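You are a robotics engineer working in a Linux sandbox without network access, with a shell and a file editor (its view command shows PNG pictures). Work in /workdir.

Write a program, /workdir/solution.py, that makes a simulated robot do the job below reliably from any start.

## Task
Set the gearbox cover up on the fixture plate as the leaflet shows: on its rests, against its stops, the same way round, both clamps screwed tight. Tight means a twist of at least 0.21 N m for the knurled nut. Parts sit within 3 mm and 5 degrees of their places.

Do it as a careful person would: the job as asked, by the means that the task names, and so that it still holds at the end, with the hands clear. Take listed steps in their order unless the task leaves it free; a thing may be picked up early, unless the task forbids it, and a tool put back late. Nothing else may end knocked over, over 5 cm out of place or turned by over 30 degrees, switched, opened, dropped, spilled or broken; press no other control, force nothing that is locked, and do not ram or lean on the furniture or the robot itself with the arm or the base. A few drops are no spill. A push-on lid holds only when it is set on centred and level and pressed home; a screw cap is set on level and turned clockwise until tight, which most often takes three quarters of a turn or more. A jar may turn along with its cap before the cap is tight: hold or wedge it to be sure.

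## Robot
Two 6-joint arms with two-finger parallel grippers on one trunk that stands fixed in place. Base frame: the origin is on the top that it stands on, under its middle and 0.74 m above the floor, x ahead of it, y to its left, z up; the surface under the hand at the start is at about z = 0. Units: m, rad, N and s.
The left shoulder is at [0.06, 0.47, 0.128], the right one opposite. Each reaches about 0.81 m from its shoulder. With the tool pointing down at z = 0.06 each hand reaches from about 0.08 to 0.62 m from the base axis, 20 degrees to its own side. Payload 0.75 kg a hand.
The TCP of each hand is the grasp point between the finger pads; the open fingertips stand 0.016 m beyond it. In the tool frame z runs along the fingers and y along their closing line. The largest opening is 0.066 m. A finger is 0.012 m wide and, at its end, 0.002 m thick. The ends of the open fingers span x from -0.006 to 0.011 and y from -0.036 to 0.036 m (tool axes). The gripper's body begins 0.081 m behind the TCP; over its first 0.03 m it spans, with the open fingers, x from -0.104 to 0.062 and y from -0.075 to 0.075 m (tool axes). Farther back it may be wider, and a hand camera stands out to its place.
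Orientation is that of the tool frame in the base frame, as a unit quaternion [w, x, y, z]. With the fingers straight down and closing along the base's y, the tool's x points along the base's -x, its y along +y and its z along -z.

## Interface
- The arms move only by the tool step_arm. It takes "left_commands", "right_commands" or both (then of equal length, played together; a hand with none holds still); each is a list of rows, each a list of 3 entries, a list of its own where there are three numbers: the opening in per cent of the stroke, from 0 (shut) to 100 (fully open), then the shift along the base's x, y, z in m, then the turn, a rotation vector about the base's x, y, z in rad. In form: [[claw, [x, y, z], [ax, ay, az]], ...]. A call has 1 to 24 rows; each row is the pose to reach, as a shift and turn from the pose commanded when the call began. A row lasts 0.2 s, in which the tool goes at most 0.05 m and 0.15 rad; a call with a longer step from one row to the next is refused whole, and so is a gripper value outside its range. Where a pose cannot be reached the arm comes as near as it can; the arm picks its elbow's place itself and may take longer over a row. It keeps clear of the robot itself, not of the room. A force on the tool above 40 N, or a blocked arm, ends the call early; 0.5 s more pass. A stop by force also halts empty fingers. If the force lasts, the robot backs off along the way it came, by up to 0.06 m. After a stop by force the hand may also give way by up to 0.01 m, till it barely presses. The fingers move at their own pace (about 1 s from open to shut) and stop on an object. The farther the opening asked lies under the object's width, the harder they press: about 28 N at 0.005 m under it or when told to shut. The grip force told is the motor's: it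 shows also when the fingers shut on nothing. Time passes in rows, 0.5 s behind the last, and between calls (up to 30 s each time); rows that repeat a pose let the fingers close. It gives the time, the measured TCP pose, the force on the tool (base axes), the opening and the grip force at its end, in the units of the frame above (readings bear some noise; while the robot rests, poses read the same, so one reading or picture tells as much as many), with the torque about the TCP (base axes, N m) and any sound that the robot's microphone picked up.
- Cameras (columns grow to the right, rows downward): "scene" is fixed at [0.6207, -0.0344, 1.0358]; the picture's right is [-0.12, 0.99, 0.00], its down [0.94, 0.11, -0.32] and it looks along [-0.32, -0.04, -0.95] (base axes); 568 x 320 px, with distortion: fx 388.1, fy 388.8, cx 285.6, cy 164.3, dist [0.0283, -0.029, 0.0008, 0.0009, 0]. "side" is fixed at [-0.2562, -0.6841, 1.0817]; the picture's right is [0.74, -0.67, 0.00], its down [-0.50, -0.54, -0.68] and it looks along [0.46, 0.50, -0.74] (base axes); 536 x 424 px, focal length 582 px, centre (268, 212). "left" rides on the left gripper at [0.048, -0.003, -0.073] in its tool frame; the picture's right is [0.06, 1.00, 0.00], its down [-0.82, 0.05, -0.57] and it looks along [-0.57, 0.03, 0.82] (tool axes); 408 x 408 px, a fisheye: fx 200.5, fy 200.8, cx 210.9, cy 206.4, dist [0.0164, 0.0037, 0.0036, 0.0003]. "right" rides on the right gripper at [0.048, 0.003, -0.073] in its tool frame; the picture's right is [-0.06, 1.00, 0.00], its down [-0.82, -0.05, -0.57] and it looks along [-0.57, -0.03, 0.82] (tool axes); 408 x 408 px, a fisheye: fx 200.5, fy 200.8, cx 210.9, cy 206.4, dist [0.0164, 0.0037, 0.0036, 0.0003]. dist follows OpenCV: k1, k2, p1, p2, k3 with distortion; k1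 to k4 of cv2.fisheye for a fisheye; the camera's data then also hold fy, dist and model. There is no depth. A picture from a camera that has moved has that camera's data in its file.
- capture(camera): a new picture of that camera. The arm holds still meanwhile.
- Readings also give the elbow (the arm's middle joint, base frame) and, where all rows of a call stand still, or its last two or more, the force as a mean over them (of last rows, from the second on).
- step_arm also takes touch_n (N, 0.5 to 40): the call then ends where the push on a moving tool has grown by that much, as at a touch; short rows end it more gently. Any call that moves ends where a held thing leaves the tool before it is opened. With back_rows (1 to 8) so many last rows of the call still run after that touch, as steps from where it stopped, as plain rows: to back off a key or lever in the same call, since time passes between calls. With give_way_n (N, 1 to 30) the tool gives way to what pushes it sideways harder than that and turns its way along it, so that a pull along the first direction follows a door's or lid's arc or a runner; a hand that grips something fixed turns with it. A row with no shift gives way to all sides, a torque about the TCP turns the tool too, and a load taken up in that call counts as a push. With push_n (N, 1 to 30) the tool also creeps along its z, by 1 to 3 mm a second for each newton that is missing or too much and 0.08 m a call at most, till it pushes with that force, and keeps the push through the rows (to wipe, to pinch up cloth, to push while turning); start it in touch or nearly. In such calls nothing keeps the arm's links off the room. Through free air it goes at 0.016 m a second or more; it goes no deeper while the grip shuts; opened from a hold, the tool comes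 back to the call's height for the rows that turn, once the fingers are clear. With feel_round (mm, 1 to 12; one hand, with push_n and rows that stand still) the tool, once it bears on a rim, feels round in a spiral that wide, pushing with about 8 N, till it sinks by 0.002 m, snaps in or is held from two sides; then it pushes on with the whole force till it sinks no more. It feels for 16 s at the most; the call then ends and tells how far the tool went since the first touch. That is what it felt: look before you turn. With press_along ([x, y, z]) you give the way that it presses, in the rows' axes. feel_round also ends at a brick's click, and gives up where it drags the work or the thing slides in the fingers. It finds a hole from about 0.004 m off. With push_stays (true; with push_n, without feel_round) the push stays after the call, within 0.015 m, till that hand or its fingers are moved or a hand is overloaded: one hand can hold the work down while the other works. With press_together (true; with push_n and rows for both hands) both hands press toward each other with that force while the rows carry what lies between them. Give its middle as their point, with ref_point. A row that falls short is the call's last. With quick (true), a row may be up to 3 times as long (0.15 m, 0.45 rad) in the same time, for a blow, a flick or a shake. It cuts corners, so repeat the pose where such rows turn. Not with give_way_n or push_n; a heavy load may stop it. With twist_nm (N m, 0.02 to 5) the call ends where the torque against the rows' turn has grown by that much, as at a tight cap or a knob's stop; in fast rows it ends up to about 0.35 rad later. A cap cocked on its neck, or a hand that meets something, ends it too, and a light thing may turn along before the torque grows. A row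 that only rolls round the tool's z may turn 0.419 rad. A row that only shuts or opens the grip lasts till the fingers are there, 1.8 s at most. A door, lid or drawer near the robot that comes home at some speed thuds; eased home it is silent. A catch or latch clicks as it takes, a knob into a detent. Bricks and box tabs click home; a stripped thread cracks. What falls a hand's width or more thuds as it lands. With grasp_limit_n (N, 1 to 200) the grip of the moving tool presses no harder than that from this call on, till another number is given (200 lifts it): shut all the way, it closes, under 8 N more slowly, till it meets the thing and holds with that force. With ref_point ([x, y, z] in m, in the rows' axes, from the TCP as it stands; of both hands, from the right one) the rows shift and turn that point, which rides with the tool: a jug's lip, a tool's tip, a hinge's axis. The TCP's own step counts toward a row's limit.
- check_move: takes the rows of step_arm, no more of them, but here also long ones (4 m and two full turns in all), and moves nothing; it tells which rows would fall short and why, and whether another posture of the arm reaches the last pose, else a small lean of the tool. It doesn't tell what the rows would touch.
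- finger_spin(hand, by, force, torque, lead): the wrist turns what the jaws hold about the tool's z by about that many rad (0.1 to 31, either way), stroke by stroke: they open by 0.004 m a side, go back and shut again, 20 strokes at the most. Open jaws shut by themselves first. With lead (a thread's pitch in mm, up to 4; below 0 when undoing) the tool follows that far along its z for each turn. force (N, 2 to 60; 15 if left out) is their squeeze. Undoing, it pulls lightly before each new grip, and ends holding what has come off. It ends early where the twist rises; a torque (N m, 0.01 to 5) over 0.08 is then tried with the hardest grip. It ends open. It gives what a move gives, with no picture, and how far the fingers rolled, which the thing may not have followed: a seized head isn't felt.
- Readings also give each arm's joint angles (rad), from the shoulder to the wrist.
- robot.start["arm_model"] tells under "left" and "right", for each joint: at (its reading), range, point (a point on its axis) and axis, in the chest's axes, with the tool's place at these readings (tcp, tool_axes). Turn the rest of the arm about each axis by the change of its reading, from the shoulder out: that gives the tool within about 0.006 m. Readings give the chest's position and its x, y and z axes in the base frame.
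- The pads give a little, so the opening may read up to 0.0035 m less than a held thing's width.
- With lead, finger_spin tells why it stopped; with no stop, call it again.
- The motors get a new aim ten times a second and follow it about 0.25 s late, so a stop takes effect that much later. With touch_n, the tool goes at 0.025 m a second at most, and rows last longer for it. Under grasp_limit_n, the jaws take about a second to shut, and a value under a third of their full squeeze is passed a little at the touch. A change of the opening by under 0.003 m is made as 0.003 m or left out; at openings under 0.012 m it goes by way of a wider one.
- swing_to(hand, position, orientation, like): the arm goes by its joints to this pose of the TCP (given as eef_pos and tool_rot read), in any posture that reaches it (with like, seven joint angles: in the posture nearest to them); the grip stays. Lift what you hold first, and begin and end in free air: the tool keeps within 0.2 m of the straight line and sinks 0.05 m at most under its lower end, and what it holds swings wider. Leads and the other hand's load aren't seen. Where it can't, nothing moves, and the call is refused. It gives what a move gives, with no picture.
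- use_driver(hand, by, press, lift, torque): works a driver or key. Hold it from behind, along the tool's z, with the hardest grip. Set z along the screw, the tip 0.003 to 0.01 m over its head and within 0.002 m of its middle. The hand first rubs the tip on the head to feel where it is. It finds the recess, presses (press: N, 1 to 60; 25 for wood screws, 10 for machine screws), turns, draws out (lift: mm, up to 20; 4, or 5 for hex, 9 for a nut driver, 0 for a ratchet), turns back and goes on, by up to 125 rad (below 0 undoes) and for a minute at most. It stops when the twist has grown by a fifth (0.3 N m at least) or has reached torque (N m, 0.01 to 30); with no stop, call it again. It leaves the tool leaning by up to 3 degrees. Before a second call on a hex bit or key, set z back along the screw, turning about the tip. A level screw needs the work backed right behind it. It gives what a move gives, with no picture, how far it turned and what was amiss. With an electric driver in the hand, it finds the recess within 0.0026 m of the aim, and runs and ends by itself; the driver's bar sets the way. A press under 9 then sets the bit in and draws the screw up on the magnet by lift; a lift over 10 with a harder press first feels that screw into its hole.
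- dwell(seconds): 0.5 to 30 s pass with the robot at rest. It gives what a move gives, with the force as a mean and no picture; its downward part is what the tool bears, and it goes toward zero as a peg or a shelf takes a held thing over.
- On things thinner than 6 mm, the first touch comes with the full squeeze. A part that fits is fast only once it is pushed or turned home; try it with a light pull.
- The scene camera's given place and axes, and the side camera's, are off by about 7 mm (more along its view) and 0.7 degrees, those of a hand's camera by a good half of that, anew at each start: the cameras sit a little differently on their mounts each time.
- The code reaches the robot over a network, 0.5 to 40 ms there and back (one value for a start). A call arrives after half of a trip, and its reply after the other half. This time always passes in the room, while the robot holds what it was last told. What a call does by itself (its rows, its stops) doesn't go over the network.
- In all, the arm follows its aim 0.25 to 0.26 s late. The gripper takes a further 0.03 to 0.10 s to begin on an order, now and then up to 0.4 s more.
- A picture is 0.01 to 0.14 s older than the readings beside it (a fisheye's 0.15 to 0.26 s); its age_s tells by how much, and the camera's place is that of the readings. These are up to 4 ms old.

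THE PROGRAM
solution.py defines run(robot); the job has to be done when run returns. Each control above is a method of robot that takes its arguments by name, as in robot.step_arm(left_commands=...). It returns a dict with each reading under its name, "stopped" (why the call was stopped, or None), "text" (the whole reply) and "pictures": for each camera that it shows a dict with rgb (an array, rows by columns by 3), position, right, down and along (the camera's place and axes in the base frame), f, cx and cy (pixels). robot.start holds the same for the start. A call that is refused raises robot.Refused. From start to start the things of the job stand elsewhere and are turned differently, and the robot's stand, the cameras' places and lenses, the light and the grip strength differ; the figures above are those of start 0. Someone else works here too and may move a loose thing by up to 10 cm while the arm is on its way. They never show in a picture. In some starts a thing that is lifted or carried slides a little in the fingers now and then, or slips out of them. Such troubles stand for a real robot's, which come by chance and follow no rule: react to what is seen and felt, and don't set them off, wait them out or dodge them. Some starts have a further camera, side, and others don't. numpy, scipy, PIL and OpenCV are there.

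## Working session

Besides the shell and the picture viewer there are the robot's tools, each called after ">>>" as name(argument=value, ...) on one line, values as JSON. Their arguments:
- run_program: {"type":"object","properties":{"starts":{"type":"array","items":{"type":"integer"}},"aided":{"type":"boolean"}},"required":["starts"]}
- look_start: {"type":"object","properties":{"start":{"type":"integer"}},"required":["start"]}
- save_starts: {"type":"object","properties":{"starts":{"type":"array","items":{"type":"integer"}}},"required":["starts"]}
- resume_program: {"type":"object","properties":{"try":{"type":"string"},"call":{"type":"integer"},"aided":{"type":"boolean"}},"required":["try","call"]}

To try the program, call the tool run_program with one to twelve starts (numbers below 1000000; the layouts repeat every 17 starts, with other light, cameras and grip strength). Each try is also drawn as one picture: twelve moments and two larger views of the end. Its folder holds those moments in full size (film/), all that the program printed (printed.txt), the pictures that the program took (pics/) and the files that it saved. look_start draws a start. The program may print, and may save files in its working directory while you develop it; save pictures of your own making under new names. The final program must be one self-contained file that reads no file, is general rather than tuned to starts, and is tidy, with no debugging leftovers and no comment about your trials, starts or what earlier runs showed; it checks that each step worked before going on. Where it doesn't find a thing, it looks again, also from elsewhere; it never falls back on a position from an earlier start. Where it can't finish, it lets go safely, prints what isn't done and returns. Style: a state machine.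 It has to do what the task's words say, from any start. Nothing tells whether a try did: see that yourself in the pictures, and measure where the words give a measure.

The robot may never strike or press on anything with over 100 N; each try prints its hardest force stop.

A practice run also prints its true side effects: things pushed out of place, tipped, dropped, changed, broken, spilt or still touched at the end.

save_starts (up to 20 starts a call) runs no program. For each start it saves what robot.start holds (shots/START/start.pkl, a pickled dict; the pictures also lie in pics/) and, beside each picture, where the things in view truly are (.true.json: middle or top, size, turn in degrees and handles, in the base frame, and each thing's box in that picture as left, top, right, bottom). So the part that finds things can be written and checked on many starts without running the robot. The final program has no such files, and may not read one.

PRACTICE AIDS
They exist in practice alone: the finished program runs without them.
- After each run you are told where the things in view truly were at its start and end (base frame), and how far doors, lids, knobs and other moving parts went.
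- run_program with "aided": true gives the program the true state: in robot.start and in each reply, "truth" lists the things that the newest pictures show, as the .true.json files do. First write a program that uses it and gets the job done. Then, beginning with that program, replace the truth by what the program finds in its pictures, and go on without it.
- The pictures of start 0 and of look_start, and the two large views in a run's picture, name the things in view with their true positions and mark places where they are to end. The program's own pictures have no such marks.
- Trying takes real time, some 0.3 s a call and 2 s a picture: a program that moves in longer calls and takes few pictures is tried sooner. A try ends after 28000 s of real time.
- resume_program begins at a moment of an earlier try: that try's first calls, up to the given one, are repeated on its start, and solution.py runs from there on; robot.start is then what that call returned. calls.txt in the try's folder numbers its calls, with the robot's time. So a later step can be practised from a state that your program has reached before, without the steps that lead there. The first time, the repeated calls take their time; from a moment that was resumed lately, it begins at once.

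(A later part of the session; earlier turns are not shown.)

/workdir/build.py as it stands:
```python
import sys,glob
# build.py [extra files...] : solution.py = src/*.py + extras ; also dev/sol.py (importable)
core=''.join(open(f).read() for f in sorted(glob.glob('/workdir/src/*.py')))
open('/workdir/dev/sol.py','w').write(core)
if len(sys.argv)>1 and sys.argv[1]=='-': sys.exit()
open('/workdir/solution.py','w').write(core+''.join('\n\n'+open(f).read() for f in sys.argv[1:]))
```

```bash
cd /workdir && python build.py && python -m py_compile solution.py && rm -rf src_051 && cp -r src src_051 && cp solution.py solution_051.bak && md5sum solution.py && awk 'length>120' solution.py | wc -l && grep -ciE "truth|pickle|open\(|imwrite|RESUME|UNTIL" solution.py; diff solution_045.bak solution.py | grep "^>" | cut -c1-130
```

```text
cfa810b5735981bf2f9141d3a78adf91  solution.py
0
0
> WHOLE_TABLE = ((-0.08, 0.76), (-0.66, 0.66), (0, 0.065))
>     def find_parts(self, kind, views, known, region, most_spots):
>         """The parts of a kind that the views show at the likeliest spots of a region, besides the known parts."""
>             if tried >= most_spots or (sure >= kind.count and clearness < 0.45):
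>             found = self.find_parts(kind, views, known, region, kind.count + 10) if wanted else []
> NOOKS = ("B2", "B5", "B8", "F5")   # holes near which a dropped part may hide between the fitted ones
>     SEARCH_PLATE = auto()
>     def nearest_arm(self, point):
>         return min(self.arms, key=lambda arm: norm(arm.shoulder - point))
> 
>         return State.SEARCH_PLATE if self.lost and self.world.next_site else State.CHOOSE
> 
>     def search_plate(self):
>         """Look closely for the part that is needed next, in case it has fallen onto the fixture."""
>         world, views = self.world, []
>         for point in sorted((carried(world.plate, hole(name)) for name in NOOKS), key=lambda point: point[1]):
>             arm = self.nearest_arm(point)
>             self.take_turn(arm)
>             views += self.look_round(arm, point, 3)
>         x, y = world.plate[:2, 3]
>         region = ((x - 0.14, x + 0.14), (y - 0.14, y + 0.14), (0, 0.11))
>         found = world.find_parts(world.next_site.kind, views, world.parts, region, 50)
>         world.loose += [part for part in found if part.score > SURE_SCORE]
>         arm = self.way.take.arm if self.way else self.nearest_arm(part.middle)
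>         arm = self.nearest_arm(self.site.middle)
>         skew = (3 + 0.3 * self.visits[State.STRAIGHTEN]) * DEG
>         site.done = clamp.score > HALF_HIDDEN_SCORE and clamp.matches(seat, angle=skew)
>         arm = self.nearest_arm(self.world.plate[:3, 3])
```

>>> run_program(starts=[148,149,150,151,152,153])

```text
start 148: the program ran to its end; ended at 1608 s after 805 calls; force stops 0; side effects: none; picture: runs/051_start148/film.png
truly, at the start (base frame, m): fixture plate middle [0.342, -0.09, 0.054], turned -90.0 degrees; rest button middle [0.439, 0.272, 0.013], turned -69.0 degrees; rest button middle [0.373, 0.254, 0.025], turned -127.0 degrees; rest button middle [0.593, 0.203, 0.013], turned 83.0 degrees; stop post middle [0.345, 0.129, 0.022], turned -59.0 degrees; stop post middle [0.39, 0.215, 0.033], turned -9.0 degrees; stop post middle [0.335, 0.241, 0.033], turned -124.0 degrees; cast gearbox cover middle [0.472, 0.14, 0.025], turned 93.0 degrees; heel clamp middle [0.43, -0.28, 0.041], turned -90.0 degrees; heel clamp middle [0.43, -0.36, 0.041], turned -90.0 degrees; knurled nut middle [0.321, -0.306, 0.02], turned -95.0 degrees; knurled nut middle [0.504, -0.403, 0.02], turned 83.0 degrees; red banana plug middle [0.252, 0.295, 0.006], turned -90.0 degrees; measuring fixture kit board middle [0.372, -0.09, 0.012], turned -90.0 degrees; red banana plug middle [0.252, 0.335, 0.006], turned -90.0 degrees; red test lead middle [0.406, 0.315, 0.003]
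truly, at the end (base frame, m): fixture plate middle [0.342, -0.09, 0.054], turned -90.0 degrees; rest button middle [0.33, -0.04, 0.037], turned -112.0 degrees; rest button middle [0.329, -0.14, 0.037], turned 145.0 degrees; rest button middle [0.354, -0.09, 0.037], turned 42.0 degrees; stop post middle [0.38, -0.14, 0.045], turned -153.0 degrees; stop post middle [0.38, -0.04, 0.045], turned 19.0 degrees; stop post middle [0.354, -0.015, 0.045], turned -109.0 degrees; cast gearbox cover middle [0.342, -0.09, 0.063], turned -90.0 degrees; heel clamp middle [0.303, -0.14, 0.055], turned -90.0 degrees; heel clamp middle [0.302, -0.04, 0.055], turned -90.0 degrees; knurled nut middle [0.305, -0.04, 0.083], turned -148.0 degrees; knurled nut middle [0.305, -0.14, 0.083], turned 85.0 degrees; yellow banana plug middle [0.252, 0.38, 0.006], turned -90.0 degrees; red banana plug middle [0.252, 0.335, 0.006], turned -90.0 degrees; yellow banana plug middle [0.252, 0.42, 0.006], turned -90.0 degrees; red banana plug middle [0.252, 0.295, 0.006], turned -90.0 degrees

start 149: the program ran to its end; ended at 1614 s after 855 calls; force stops 0; side effects: none; picture: runs/051_start149/film.png
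truly, at the start (base frame, m): fixture plate middle [0.29, -0.103, 0.054], turned -173.0 degrees; rest button middle [0.324, 0.178, 0.025], turned 45.0 degrees; rest button middle [0.296, 0.232, 0.025], turned 97.0 degrees; rest button middle [0.277, 0.195, 0.026], turned -90.0 degrees; stop post middle [0.437, 0.019, 0.033], turned 168.0 degrees; stop post middle [0.26, 0.182, 0.021], turned 22.0 degrees; stop post middle [0.349, 0.218, 0.033], turned 75.0 degrees; cast gearbox cover middle [0.422, 0.14, 0.025], turned 93.0 degrees; heel clamp middle [0.38, -0.28, 0.041], turned -90.0 degrees; heel clamp middle [0.38, -0.36, 0.041], turned -90.0 degrees; knurled nut middle [0.272, -0.28, 0.02], turned -90.0 degrees; knurled nut middle [0.463, -0.335, 0.02], turned -157.0 degrees; measuring fixture kit board middle [0.322, -0.09, 0.012], turned -90.0 degrees; clamp holder middle [0.382, -0.32, 0.036], turned -90.0 degrees; red test lead middle [0.356, 0.315, 0.003]; red banana plug middle [0.202, 0.295, 0.006], turned -90.0 degrees
truly, at the end (base frame, m): fixture plate middle [0.29, -0.103, 0.054], turned -173.0 degrees; rest button middle [0.239, -0.097, 0.037], turned 42.0 degrees; rest button middle [0.339, -0.084, 0.037], turned 82.0 degrees; rest button middle [0.292, -0.116, 0.037], turned 151.0 degrees; stop post middle [0.367, -0.107, 0.045], turned -157.0 degrees; stop post middle [0.245, -0.147, 0.045], turned 140.0 degrees; stop post middle [0.345, -0.135, 0.045], turned -27.0 degrees; cast gearbox cover middle [0.291, -0.104, 0.063], turned -173.0 degrees; heel clamp middle [0.237, -0.07, 0.055], turned -173.0 degrees; heel clamp middle [0.335, -0.058, 0.055], turned -173.0 degrees; knurled nut middle [0.236, -0.072, 0.083], turned 93.0 degrees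; knurled nut middle [0.335, -0.06, 0.083], turned 166.0 degrees; yellow banana plug middle [0.202, 0.38, 0.006], turned -90.0 degrees; red banana plug middle [0.202, 0.335, 0.006], turned -90.0 degrees; yellow banana plug middle [0.202, 0.42, 0.006], turned -90.0 degrees; red banana plug middle [0.202, 0.295, 0.006], turned -90.0 degrees

start 150: the program ran to its end; ended at 1465 s after 768 calls; force stops 0; side effects: none; picture: runs/051_start150/film.png
truly, at the start (base frame, m): fixture plate middle [0.292, -0.09, 0.054], turned -90.0 degrees; rest button middle [0.296, 0.147, 0.025], turned 101.0 degrees; rest button middle [0.428, 0.251, 0.025], turned -62.0 degrees; rest button middle [0.327, 0.228, 0.025], turned 7.0 degrees; stop post middle [0.404, -0.169, 0.033], turned 131.0 degrees; stop post middle [0.492, 0.202, 0.021], turned 34.0 degrees; stop post middle [0.304, 0.181, 0.033], turned -103.0 degrees; cast gearbox cover middle [0.422, 0.14, 0.025], turned 93.0 degrees; heel clamp middle [0.38, -0.28, 0.041], turned -90.0 degrees; heel clamp middle [0.38, -0.36, 0.041], turned -90.0 degrees; knurled nut middle [0.347, -0.449, 0.012], turned -57.0 degrees; knurled nut middle [0.31, -0.338, 0.02], turned -77.0 degrees; measuring fixture kit board middle [0.322, -0.09, 0.012], turned -90.0 degrees; clamp holder middle [0.382, -0.32, 0.036], turned -90.0 degrees; red test lead middle [0.356, 0.315, 0.003]; leaflet middle [0.589, -0.05, 0.133], turned -90.0 degrees
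truly, at the end (base frame, m): fixture plate middle [0.292, -0.09, 0.054], turned -90.0 degrees; rest button middle [0.305, -0.09, 0.037], turned 146.0 degrees; rest button middle [0.28, -0.14, 0.037], turned 178.0 degrees; rest button middle [0.279, -0.04, 0.037], turned 53.0 degrees; stop post middle [0.305, -0.015, 0.045], turned 146.0 degrees; stop post middle [0.33, -0.04, 0.045], turned -23.0 degrees; stop post middle [0.33, -0.14, 0.045], turned -146.0 degrees; cast gearbox cover middle [0.293, -0.089, 0.063], turned -90.0 degrees; heel clamp middle [0.252, -0.141, 0.055], turned -90.0 degrees; heel clamp middle [0.252, -0.04, 0.055], turned -90.0 degrees; knurled nut middle [0.255, -0.14, 0.083], turned -13.0 degrees; knurled nut middle [0.255, -0.04, 0.083], turned -144.0 degrees; yellow banana plug middle [0.202, 0.38, 0.006], turned -90.0 degrees; red banana plug middle [0.202, 0.335, 0.006], turned -90.0 degrees; yellow banana plug middle [0.202, 0.42, 0.006], turned -90.0 degrees; red banana plug middle [0.202, 0.295, 0.006], turned -90.0 degrees

start 151: the program ran to its end; ended at 1512 s after 762 calls; force stops 0; side effects: none; picture: runs/051_start151/film.png
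truly, at the start (base frame, m): fixture plate middle [0.342, -0.09, 0.054], turned -90.0 degrees; rest button middle [0.328, 0.213, 0.025], turned 76.0 degrees; rest button middle [0.41, 0.16, 0.025], turned -136.0 degrees; rest button middle [0.497, 0.238, 0.025], turned 122.0 degrees; stop post middle [0.455, -0.057, 0.033], turned 6.0 degrees; stop post middle [0.381, 0.244, 0.033], turned 140.0 degrees; stop post middle [0.42, 0.257, 0.033], turned 161.0 degrees; cast gearbox cover middle [0.472, 0.14, 0.025], turned 93.0 degrees; heel clamp middle [0.43, -0.28, 0.041], turned -90.0 degrees; heel clamp middle [0.43, -0.36, 0.041], turned -90.0 degrees; knurled nut middle [0.325, -0.375, 0.02], turned -104.0 degrees; knurled nut middle [0.385, -0.427, 0.02], turned -126.0 degrees; measuring fixture kit board middle [0.372, -0.09, 0.012], turned -90.0 degrees; clamp holder middle [0.432, -0.32, 0.036], turned -90.0 degrees; red banana plug middle [0.252, 0.295, 0.006], turned -90.0 degrees; red banana plug middle [0.252, 0.335, 0.006], turned -90.0 degrees
truly, at the end (base frame, m): fixture plate middle [0.342, -0.091, 0.054], turned -90.0 degrees; rest button middle [0.329, -0.141, 0.037], turned 2.0 degrees; rest button middle [0.329, -0.041, 0.037], turned -75.0 degrees; rest button middle [0.354, -0.09, 0.037], turned 25.0 degrees; stop post middle [0.354, -0.015, 0.045], turned 22.0 degrees; stop post middle [0.38, -0.141, 0.045], turned 97.0 degrees; stop post middle [0.38, -0.041, 0.045], turned -169.0 degrees; cast gearbox cover middle [0.342, -0.09, 0.063], turned -90.0 degrees; heel clamp middle [0.303, -0.141, 0.055], turned -90.0 degrees; heel clamp middle [0.303, -0.04, 0.055], turned -89.0 degrees; knurled nut middle [0.304, -0.141, 0.083], turned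 -148.0 degrees; knurled nut middle [0.304, -0.041, 0.083], turned -173.0 degrees; yellow banana plug middle [0.252, 0.38, 0.006], turned -90.0 degrees; red banana plug middle [0.252, 0.335, 0.006], turned -90.0 degrees; yellow banana plug middle [0.252, 0.42, 0.006], turned -90.0 degrees; red banana plug middle [0.252, 0.295, 0.006], turned -90.0 degrees

start 152: the program ran to its end; ended at 1522 s after 754 calls; force stops 0; side effects: none; picture: runs/051_start152/film.png
truly, at the start (base frame, m): fixture plate middle [0.292, -0.09, 0.054], turned -90.0 degrees; rest button middle [0.269, 0.1, 0.025], turned 8.0 degrees; rest button middle [0.446, 0.243, 0.025], turned -155.0 degrees; rest button middle [0.299, 0.244, 0.025], turned -62.0 degrees; stop post middle [0.448, -0.129, 0.033], turned 155.0 degrees; stop post middle [0.363, 0.169, 0.022], turned 111.0 degrees; stop post middle [0.315, 0.157, 0.021], turned 114.0 degrees; cast gearbox cover middle [0.422, 0.14, 0.025], turned 93.0 degrees; heel clamp middle [0.38, -0.28, 0.041], turned -90.0 degrees; heel clamp middle [0.38, -0.36, 0.041], turned -90.0 degrees; knurled nut middle [0.272, -0.28, 0.02], turned -90.0 degrees; knurled nut middle [0.275, -0.449, 0.013], turned 1.0 degrees; measuring fixture kit board middle [0.322, -0.09, 0.012], turned -90.0 degrees; clamp holder middle [0.382, -0.32, 0.036], turned -90.0 degrees; leaflet middle [0.589, -0.05, 0.133], turned -90.0 degrees; red test lead middle [0.356, 0.315, 0.003]
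truly, at the end (base frame, m): fixture plate middle [0.292, -0.09, 0.054], turned -90.0 degrees; rest button middle [0.305, -0.09, 0.037], turned -40.0 degrees; rest button middle [0.28, -0.14, 0.037], turned 78.0 degrees; rest button middle [0.279, -0.04, 0.037], turned -15.0 degrees; stop post middle [0.305, -0.015, 0.045], turned 169.0 degrees; stop post middle [0.33, -0.14, 0.045], turned 14.0 degrees; stop post middle [0.33, -0.04, 0.045], turned -64.0 degrees; cast gearbox cover middle [0.293, -0.089, 0.063], turned -90.0 degrees; heel clamp middle [0.253, -0.14, 0.055], turned -90.0 degrees; heel clamp middle [0.253, -0.039, 0.055], turned -90.0 degrees; knurled nut middle [0.255, -0.04, 0.083], turned -109.0 degrees; knurled nut middle [0.255, -0.14, 0.083], turned 93.0 degrees; yellow banana plug middle [0.202, 0.38, 0.006], turned -90.0 degrees; red banana plug middle [0.202, 0.335, 0.006], turned -90.0 degrees; yellow banana plug middle [0.202, 0.42, 0.006], turned -90.0 degrees; red banana plug middle [0.202, 0.295, 0.006], turned -90.0 degrees

start 153: the program ran to its end; ended at 1579 s after 737 calls; force stops 0; side effects: none; picture: runs/051_start153/film.png
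truly, at the start (base frame, m): fixture plate middle [0.342, -0.09, 0.054], turned -90.0 degrees; rest button middle [0.327, 0.085, 0.026], turned -90.0 degrees; rest button middle [0.422, 0.332, 0.008], turned 5.0 degrees; rest button middle [0.376, 0.24, 0.025], turned -126.0 degrees; stop post middle [0.473, -0.146, 0.033], turned 104.0 degrees; stop post middle [0.415, 0.164, 0.033], turned -68.0 degrees; stop post middle [0.564, 0.188, 0.009], turned 89.0 degrees; cast gearbox cover middle [0.472, 0.14, 0.025], turned 93.0 degrees; heel clamp middle [0.43, -0.28, 0.041], turned -90.0 degrees; heel clamp middle [0.43, -0.36, 0.041], turned -90.0 degrees; knurled nut middle [0.501, -0.34, 0.02], turned 93.0 degrees; knurled nut middle [0.359, -0.454, 0.013], turned 177.0 degrees; clamp holder middle [0.432, -0.32, 0.036], turned -90.0 degrees; measuring fixture kit board middle [0.372, -0.09, 0.012], turned -90.0 degrees; red banana plug middle [0.252, 0.295, 0.006], turned -90.0 degrees; red test lead middle [0.406, 0.316, 0.003]
truly, at the end (base frame, m): fixture plate middle [0.342, -0.09, 0.054], turned -90.0 degrees; rest button middle [0.33, -0.04, 0.037], turned -15.0 degrees; rest button middle [0.355, -0.09, 0.037], turned -55.0 degrees; rest button middle [0.33, -0.14, 0.037], turned 159.0 degrees; stop post middle [0.355, -0.015, 0.045], turned 117.0 degrees; stop post middle [0.38, -0.04, 0.045], turned -53.0 degrees; stop post middle [0.38, -0.14, 0.045], turned -34.0 degrees; cast gearbox cover middle [0.342, -0.089, 0.063], turned -90.0 degrees; heel clamp middle [0.303, -0.139, 0.055], turned -90.0 degrees; heel clamp middle [0.302, -0.04, 0.055], turned -90.0 degrees; knurled nut middle [0.305, -0.04, 0.083], turned 38.0 degrees; knurled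 nut middle [0.305, -0.14, 0.083], turned 125.0 degrees; yellow banana plug middle [0.252, 0.38, 0.006], turned -90.0 degrees; red banana plug middle [0.252, 0.335, 0.006], turned -90.0 degrees; yellow banana plug middle [0.252, 0.42, 0.006], turned -90.0 degrees; red banana plug middle [0.252, 0.295, 0.006], turned -90.0 degrees
```

```bash
cd /workdir && md5sum solution.py solution_051.bak
```

```text
cfa810b5735981bf2f9141d3a78adf91  solution.py
cfa810b5735981bf2f9141d3a78adf91  solution_051.bak
```

>>> run_program(starts=[154,155,157,158,160,161])

```text
start 154: the program ran to its end; ended at 1473 s after 711 calls; force stops 0; side effects: none; picture: runs/052_start154/film.png
truly, at the start (base frame, m): fixture plate middle [0.342, -0.04, 0.054], turned -90.0 degrees; rest button middle [0.378, 0.213, 0.02], turned -22.0 degrees; rest button middle [0.327, 0.19, 0.026], turned -90.0 degrees; rest button middle [0.327, 0.16, 0.025], turned -76.0 degrees; stop post middle [0.457, -0.033, 0.033], turned 34.0 degrees; stop post middle [0.342, 0.233, 0.033], turned 41.0 degrees; stop post middle [0.404, 0.307, 0.033], turned 70.0 degrees; cast gearbox cover middle [0.472, 0.19, 0.025], turned 93.0 degrees; heel clamp middle [0.43, -0.23, 0.041], turned -90.0 degrees; heel clamp middle [0.43, -0.31, 0.041], turned -90.0 degrees; knurled nut middle [0.322, -0.32, 0.02], turned -11.0 degrees; knurled nut middle [0.392, -0.379, 0.02], turned -27.0 degrees; measuring fixture kit board middle [0.372, -0.04, 0.012], turned -90.0 degrees; clamp holder middle [0.432, -0.27, 0.036], turned -90.0 degrees; red test lead middle [0.406, 0.365, 0.003]; red banana plug middle [0.252, 0.345, 0.006], turned -90.0 degrees
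truly, at the end (base frame, m): fixture plate middle [0.342, -0.04, 0.054], turned -90.0 degrees; rest button middle [0.354, -0.04, 0.037], turned 118.0 degrees; rest button middle [0.329, -0.09, 0.037], turned 135.0 degrees; rest button middle [0.33, 0.01, 0.037], turned -16.0 degrees; stop post middle [0.38, 0.01, 0.045], turned 79.0 degrees; stop post middle [0.355, 0.035, 0.045], turned 7.0 degrees; stop post middle [0.38, -0.09, 0.045], turned -18.0 degrees; cast gearbox cover middle [0.343, -0.039, 0.063], turned -90.0 degrees; heel clamp middle [0.303, -0.089, 0.055], turned -89.0 degrees; heel clamp middle [0.303, 0.011, 0.055], turned -90.0 degrees; knurled nut middle [0.305, -0.09, 0.083], turned -94.0 degrees; knurled nut middle [0.305, 0.01, 0.083], turned -22.0 degrees; red banana plug middle [0.252, 0.345, 0.006], turned -90.0 degrees; red banana plug middle [0.252, 0.385, 0.006], turned -90.0 degrees; black banana plug middle [0.252, -0.425, 0.006], turned -90.0 degrees; yellow banana plug middle [0.252, 0.43, 0.006], turned -90.0 degrees

start 155: the program ran to its end; ended at 1809 s after 828 calls; force stops 0; side effects: none; picture: runs/052_start155/film.png
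truly, at the start (base frame, m): fixture plate middle [0.292, -0.09, 0.054], turned -90.0 degrees; rest button middle [0.31, 0.208, 0.02], turned 66.0 degrees; rest button middle [0.294, 0.243, 0.025], turned 81.0 degrees; rest button middle [0.373, 0.253, 0.025], turned 48.0 degrees; stop post middle [0.43, -0.048, 0.033], turned 140.0 degrees; stop post middle [0.449, 0.24, 0.033], turned -163.0 degrees; stop post middle [0.515, 0.199, 0.009], turned 90.0 degrees; cast gearbox cover middle [0.422, 0.14, 0.025], turned 93.0 degrees; heel clamp middle [0.38, -0.28, 0.041], turned -90.0 degrees; heel clamp middle [0.38, -0.36, 0.041], turned -90.0 degrees; knurled nut middle [0.291, -0.397, 0.02], turned 130.0 degrees; knurled nut middle [0.359, -0.456, 0.013], turned 32.0 degrees; measuring fixture kit board middle [0.322, -0.09, 0.012], turned -90.0 degrees; clamp holder middle [0.382, -0.32, 0.036], turned -90.0 degrees; red test lead middle [0.356, 0.315, 0.003]; red banana plug middle [0.202, 0.295, 0.006], turned -90.0 degrees
truly, at the end (base frame, m): fixture plate middle [0.292, -0.09, 0.054], turned -90.0 degrees; rest button middle [0.304, -0.09, 0.037], turned -171.0 degrees; rest button middle [0.28, -0.04, 0.037], turned 125.0 degrees; rest button middle [0.28, -0.14, 0.037], turned -71.0 degrees; stop post middle [0.33, -0.04, 0.045], turned -171.0 degrees; stop post middle [0.305, -0.015, 0.045], turned 107.0 degrees; stop post middle [0.33, -0.14, 0.045], turned -56.0 degrees; cast gearbox cover middle [0.293, -0.089, 0.063], turned -90.0 degrees; heel clamp middle [0.253, -0.039, 0.055], turned -90.0 degrees; heel clamp middle [0.253, -0.139, 0.055], turned -89.0 degrees; knurled nut middle [0.255, -0.04, 0.083], turned 139.0 degrees; knurled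 nut middle [0.255, -0.14, 0.083], turned 167.0 degrees; yellow banana plug middle [0.202, 0.38, 0.006], turned -90.0 degrees; red banana plug middle [0.202, 0.335, 0.006], turned -90.0 degrees; red banana plug middle [0.202, 0.295, 0.006], turned -90.0 degrees; black banana plug middle [0.202, -0.475, 0.006], turned -90.0 degrees
PICK: the left arm was stopped: stopped in row 6 (left hand): the held thing left the tool; the commanded pose is now the measured one

start 157: the program ran to its end; ended at 1454 s after 723 calls; force stops 0; side effects: none; picture: runs/052_start157/film.png
truly, at the start (base frame, m): fixture plate middle [0.394, -0.042, 0.054], turned -73.0 degrees; rest button middle [0.35, 0.239, 0.025], turned -103.0 degrees; rest button middle [0.433, 0.292, 0.025], turned -87.0 degrees; rest button middle [0.308, 0.217, 0.02], turned -159.0 degrees; stop post middle [0.362, 0.138, 0.033], turned -84.0 degrees; stop post middle [0.47, 0.309, 0.033], turned -139.0 degrees; stop post middle [0.525, 0.246, 0.033], turned -96.0 degrees; cast gearbox cover middle [0.472, 0.19, 0.025], turned 93.0 degrees; heel clamp middle [0.43, -0.23, 0.041], turned -90.0 degrees; heel clamp middle [0.43, -0.31, 0.041], turned -90.0 degrees; knurled nut middle [0.322, -0.23, 0.02], turned -90.0 degrees; knurled nut middle [0.351, -0.317, 0.02], turned 147.0 degrees; measuring fixture kit board middle [0.372, -0.04, 0.012], turned -90.0 degrees; clamp holder middle [0.432, -0.27, 0.036], turned -90.0 degrees; red banana plug middle [0.252, 0.345, 0.006], turned -90.0 degrees; red test lead middle [0.406, 0.365, 0.003]
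truly, at the end (base frame, m): fixture plate middle [0.394, -0.042, 0.054], turned -73.0 degrees; rest button middle [0.397, -0.094, 0.037], turned 49.0 degrees; rest button middle [0.367, 0.001, 0.037], turned -28.0 degrees; rest button middle [0.406, -0.039, 0.037], turned -85.0 degrees; stop post middle [0.383, 0.033, 0.045], turned -55.0 degrees; stop post middle [0.445, -0.079, 0.045], turned -107.0 degrees; stop post middle [0.415, 0.017, 0.045], turned -127.0 degrees; cast gearbox cover middle [0.394, -0.041, 0.063], turned -73.0 degrees; heel clamp middle [0.341, -0.007, 0.055], turned -73.0 degrees; heel clamp middle [0.372, -0.101, 0.055], turned -73.0 degrees; knurled nut middle [0.343, -0.006, 0.083], turned 150.0 degrees; knurled nut middle [0.373, -0.101, 0.083], turned 64.0 degrees; red banana plug middle [0.252, 0.345, 0.006], turned -90.0 degrees; red banana plug middle [0.252, 0.385, 0.006], turned -90.0 degrees; black banana plug middle [0.252, -0.425, 0.006], turned -90.0 degrees; yellow banana plug middle [0.252, 0.43, 0.006], turned -90.0 degrees

start 158: the program ran to its end; ended at 1663 s after 800 calls; force stops 0; side effects: none; picture: runs/052_start158/film.png
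truly, at the start (base frame, m): fixture plate middle [0.374, -0.04, 0.054], turned -14.0 degrees; rest button middle [0.412, 0.211, 0.025], turned -161.0 degrees; rest button middle [0.359, 0.187, 0.025], turned -78.0 degrees; rest button middle [0.327, 0.245, 0.026], turned -90.0 degrees; stop post middle [0.363, 0.121, 0.021], turned -112.0 degrees; stop post middle [0.456, 0.301, 0.033], turned 75.0 degrees; stop post middle [0.402, 0.295, 0.033], turned -37.0 degrees; cast gearbox cover middle [0.472, 0.19, 0.025], turned 93.0 degrees; heel clamp middle [0.43, -0.23, 0.041], turned -90.0 degrees; heel clamp middle [0.43, -0.31, 0.041], turned -90.0 degrees; knurled nut middle [0.509, -0.349, 0.02], turned 139.0 degrees; knurled nut middle [0.349, -0.342, 0.02], turned -107.0 degrees; measuring fixture kit board middle [0.372, -0.04, 0.012], turned -90.0 degrees; clamp holder middle [0.432, -0.27, 0.036], turned -90.0 degrees; red banana plug middle [0.252, 0.345, 0.006], turned -90.0 degrees; leaflet middle [0.639, 0.0, 0.133], turned -90.0 degrees
truly, at the end (base frame, m): fixture plate middle [0.374, -0.04, 0.054], turned -14.0 degrees; rest button middle [0.42, -0.064, 0.037], turned -175.0 degrees; rest button middle [0.377, -0.028, 0.037], turned 163.0 degrees; rest button middle [0.322, -0.04, 0.037], turned -179.0 degrees; stop post middle [0.432, -0.015, 0.045], turned 122.0 degrees; stop post middle [0.304, -0.01, 0.045], turned -15.0 degrees; stop post middle [0.334, 0.008, 0.045], turned -41.0 degrees; cast gearbox cover middle [0.373, -0.04, 0.063], turned -13.0 degrees; heel clamp middle [0.414, -0.09, 0.055], turned -14.0 degrees; heel clamp middle [0.316, -0.066, 0.055], turned -14.0 degrees; knurled nut middle [0.317, -0.065, 0.083], turned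 84.0 degrees; knurled nut middle [0.414, -0.088, 0.083], turned 178.0 degrees; red banana plug middle [0.252, 0.345, 0.006], turned -90.0 degrees; red banana plug middle [0.252, 0.385, 0.006], turned -90.0 degrees; black banana plug middle [0.252, -0.425, 0.006], turned -90.0 degrees; yellow banana plug middle [0.252, 0.43, 0.006], turned -90.0 degrees

start 160: the program ran to its end; ended at 1367 s after 685 calls; force stops 0; side effects: none; picture: runs/052_start160/film.png
truly, at the start (base frame, m): fixture plate middle [0.336, -0.098, 0.054], turned -2.0 degrees; rest button middle [0.304, 0.18, 0.025], turned 178.0 degrees; rest button middle [0.277, 0.14, 0.026], turned -90.0 degrees; rest button middle [0.37, 0.235, 0.025], turned 48.0 degrees; stop post middle [0.334, 0.022, 0.033], turned 61.0 degrees; stop post middle [0.41, 0.252, 0.033], turned 25.0 degrees; stop post middle [0.309, 0.213, 0.033], turned 105.0 degrees; cast gearbox cover middle [0.422, 0.14, 0.025], turned 93.0 degrees; heel clamp middle [0.38, -0.28, 0.041], turned -90.0 degrees; heel clamp middle [0.38, -0.36, 0.041], turned -90.0 degrees; knurled nut middle [0.381, -0.425, 0.02], turned 8.0 degrees; knurled nut middle [0.466, -0.351, 0.02], turned 97.0 degrees; measuring fixture kit board middle [0.322, -0.09, 0.012], turned -90.0 degrees; clamp holder middle [0.382, -0.32, 0.036], turned -90.0 degrees; red test lead middle [0.356, 0.315, 0.003]; red banana plug middle [0.202, 0.295, 0.006], turned -90.0 degrees
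truly, at the end (base frame, m): fixture plate middle [0.336, -0.098, 0.054], turned -2.0 degrees; rest button middle [0.386, -0.112, 0.037], turned -151.0 degrees; rest button middle [0.337, -0.086, 0.037], turned -150.0 degrees; rest button middle [0.286, -0.109, 0.037], turned -58.0 degrees; stop post middle [0.262, -0.084, 0.045], turned 61.0 degrees; stop post middle [0.387, -0.062, 0.045], turned -35.0 degrees; stop post middle [0.287, -0.059, 0.045], turned 31.0 degrees; cast gearbox cover middle [0.336, -0.098, 0.063], turned -1.0 degrees; heel clamp middle [0.385, -0.139, 0.055], turned -2.0 degrees; heel clamp middle [0.285, -0.136, 0.055], turned -2.0 degrees; knurled nut middle [0.385, -0.138, 0.083], turned -2.0 degrees; knurled nut middle [0.285, -0.134, 0.083], turned 96.0 degrees; red banana plug middle [0.202, 0.335, 0.006], turned -90.0 degrees; red banana plug middle [0.202, 0.295, 0.006], turned -90.0 degrees; black banana plug middle [0.202, -0.475, 0.006], turned -90.0 degrees; yellow test lead middle [0.356, 0.4, 0.003]

start 161: the program ran to its end; ended at 1489 s after 744 calls; force stops 0; side effects: none; picture: runs/052_start161/film.png
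truly, at the start (base frame, m): fixture plate middle [0.342, -0.04, 0.054], turned -90.0 degrees; rest button middle [0.37, 0.185, 0.025], turned -76.0 degrees; rest button middle [0.343, 0.233, 0.025], turned -68.0 degrees; rest button middle [0.459, 0.299, 0.025], turned -159.0 degrees; stop post middle [0.479, 0.077, 0.033], turned -36.0 degrees; stop post middle [0.398, 0.28, 0.033], turned 103.0 degrees; stop post middle [0.333, 0.17, 0.033], turned 23.0 degrees; cast gearbox cover middle [0.472, 0.19, 0.025], turned 93.0 degrees; heel clamp middle [0.43, -0.23, 0.041], turned -90.0 degrees; heel clamp middle [0.43, -0.31, 0.041], turned -90.0 degrees; knurled nut middle [0.351, -0.264, 0.02], turned 149.0 degrees; knurled nut middle [0.406, -0.4, 0.012], turned -65.0 degrees; measuring fixture kit board middle [0.372, -0.04, 0.012], turned -90.0 degrees; clamp holder middle [0.432, -0.27, 0.036], turned -90.0 degrees; red banana plug middle [0.252, 0.345, 0.006], turned -90.0 degrees; red test lead middle [0.406, 0.365, 0.003]
truly, at the end (base frame, m): fixture plate middle [0.342, -0.04, 0.054], turned -90.0 degrees; rest button middle [0.33, -0.09, 0.037], turned 103.0 degrees; stop post middle [0.38, -0.09, 0.045], turned 38.0 degrees; stop post middle [0.38, 0.01, 0.045], turned 103.0 degrees; stop post middle [0.355, 0.035, 0.045], turned 9.0 degrees; cast gearbox cover middle [0.342, -0.039, 0.063], turned -90.0 degrees; heel clamp middle [0.303, -0.09, 0.055], turned -90.0 degrees; heel clamp middle [0.303, 0.011, 0.055], turned -90.0 degrees; knurled nut middle [0.304, 0.01, 0.083], turned 108.0 degrees; knurled nut middle [0.304, -0.09, 0.083], turned -50.0 degrees; red banana plug middle [0.252, 0.345, 0.006], turned -90.0 degrees; red banana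 plug middle [0.252, 0.385, 0.006], turned -90.0 degrees; black banana plug middle [0.252, -0.425, 0.006], turned -90.0 degrees; yellow banana plug middle [0.252, 0.43, 0.006], turned -90.0 degrees; black banana plug middle [0.252, -0.465, 0.006], turned -90.0 degrees; yellow banana plug middle [0.252, 0.47, 0.006], turned -90.0 degrees
```

```bash
cd /workdir && python - <<'EOF'
import cv2, numpy as np, glob, os, json
num=lambda p:int(os.path.basename(p).split('_')[0])
ends=[]
for d in sorted(glob.glob('runs/05[12]_start*')):
    im=cv2.resize(cv2.imread(sorted(glob.glob(d+'/film/*.png'))[-1]),(400,225),interpolation=cv2.INTER_AREA)
    cv2.putText(im,d[-3:],(4,18),0,.6,(0,255,255),2); ends.append(im)
cv2.imwrite('v/ends_final.png',np.vstack([np.hstack(ends[i:i+4]) for i in (0,4,8)]))
def tile(p,s=200):
    im=cv2.resize(cv2.imread(p),(s,s),interpolation=cv2.INTER_AREA); cv2.putText(im,p.split('start')[1][:3]+' '+os.path.basename(p)[:-4],(3,14),0,.45,(0,255,255)); return im
P=sorted(glob.glob('runs/052_start155/pics/*.png'),key=num)
k=[i for i in range(len(P)-1) if 'left' in P[i] and 'right' in P[i+1] and num(P[i+1])==num(P[i])+1 and num(P[i])>110]
print([num(P[i]) for i in k])
a=[tile(p) for p in P[k[0]-5:k[0]+1]+P[k[0]+2:k[0]+4]]
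Q=[p for p in sorted(glob.glob('runs/052_start161/pics/*.png'),key=num) if 'scene' not in p and 'side' not in p]
Q=[p for p in Q if 250<num(p)<480 and np.hypot(*(np.array(json.load(open(p[:-4]+'.json'))['position'][:2])-[.342,-.04]))<.14]
b=[tile(Q[i]) for i in np.linspace(0,len(Q)-1,8).astype(int)]
cv2.imwrite('v/checks_final.png',np.vstack([np.hstack(a),np.hstack(b)]))
EOF
```

```text
[408]
```

View /workdir/v/ends_final.png

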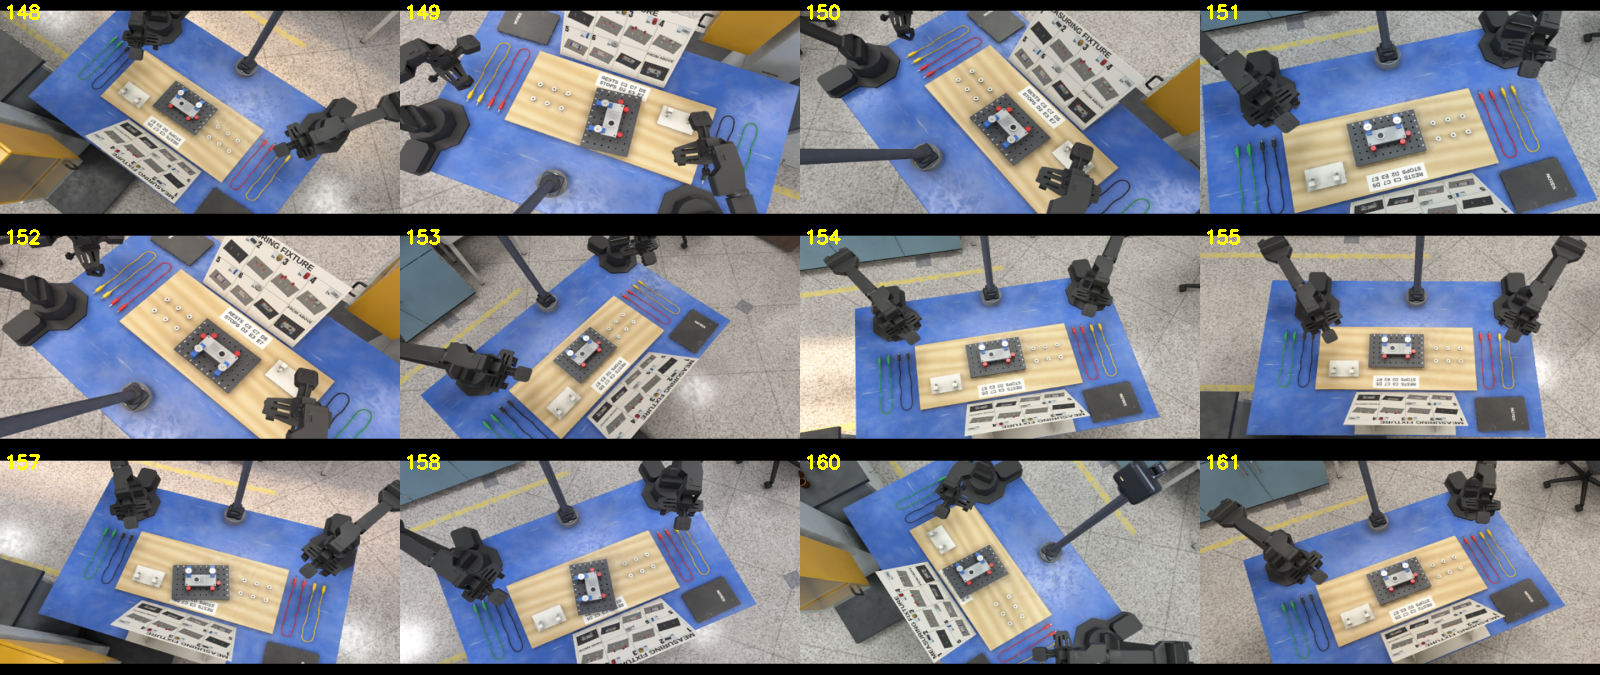

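View /workdir/v/checks_final.png

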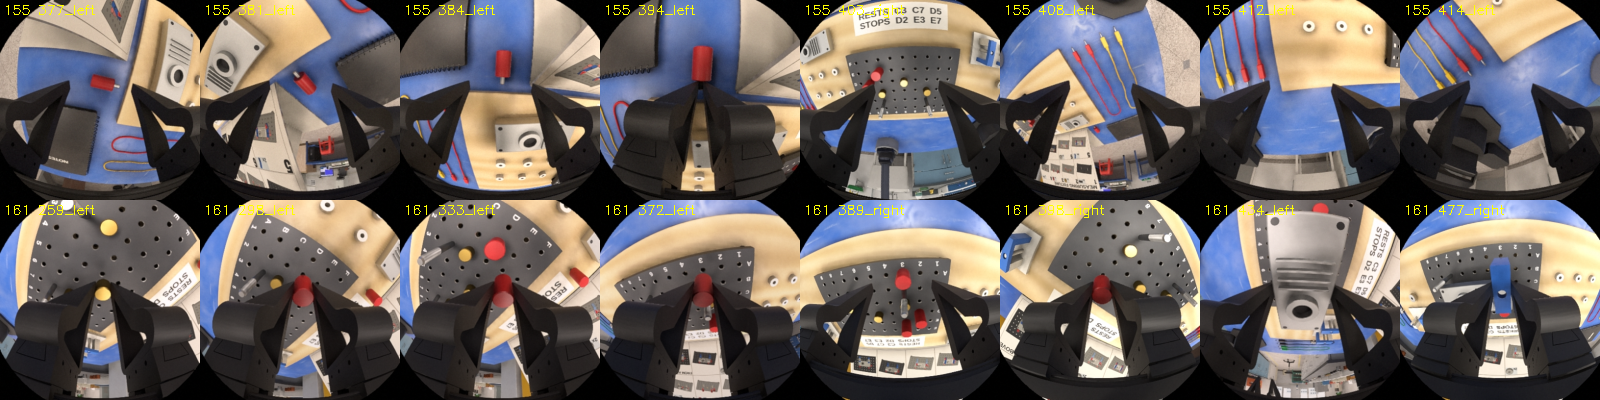

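```bash
cd /workdir && md5sum solution.py solution_051.bak && python3 -m py_compile solution.py && echo compiles && wc -l solution.py && grep -nE "truth|open\(|pickle|imwrite|\.save\(" solution.py | head
```

```text
cfa810b5735981bf2f9141d3a78adf91  solution.py
cfa810b5735981bf2f9141d3a78adf91  solution_051.bak
compiles
2376 solution.py
```

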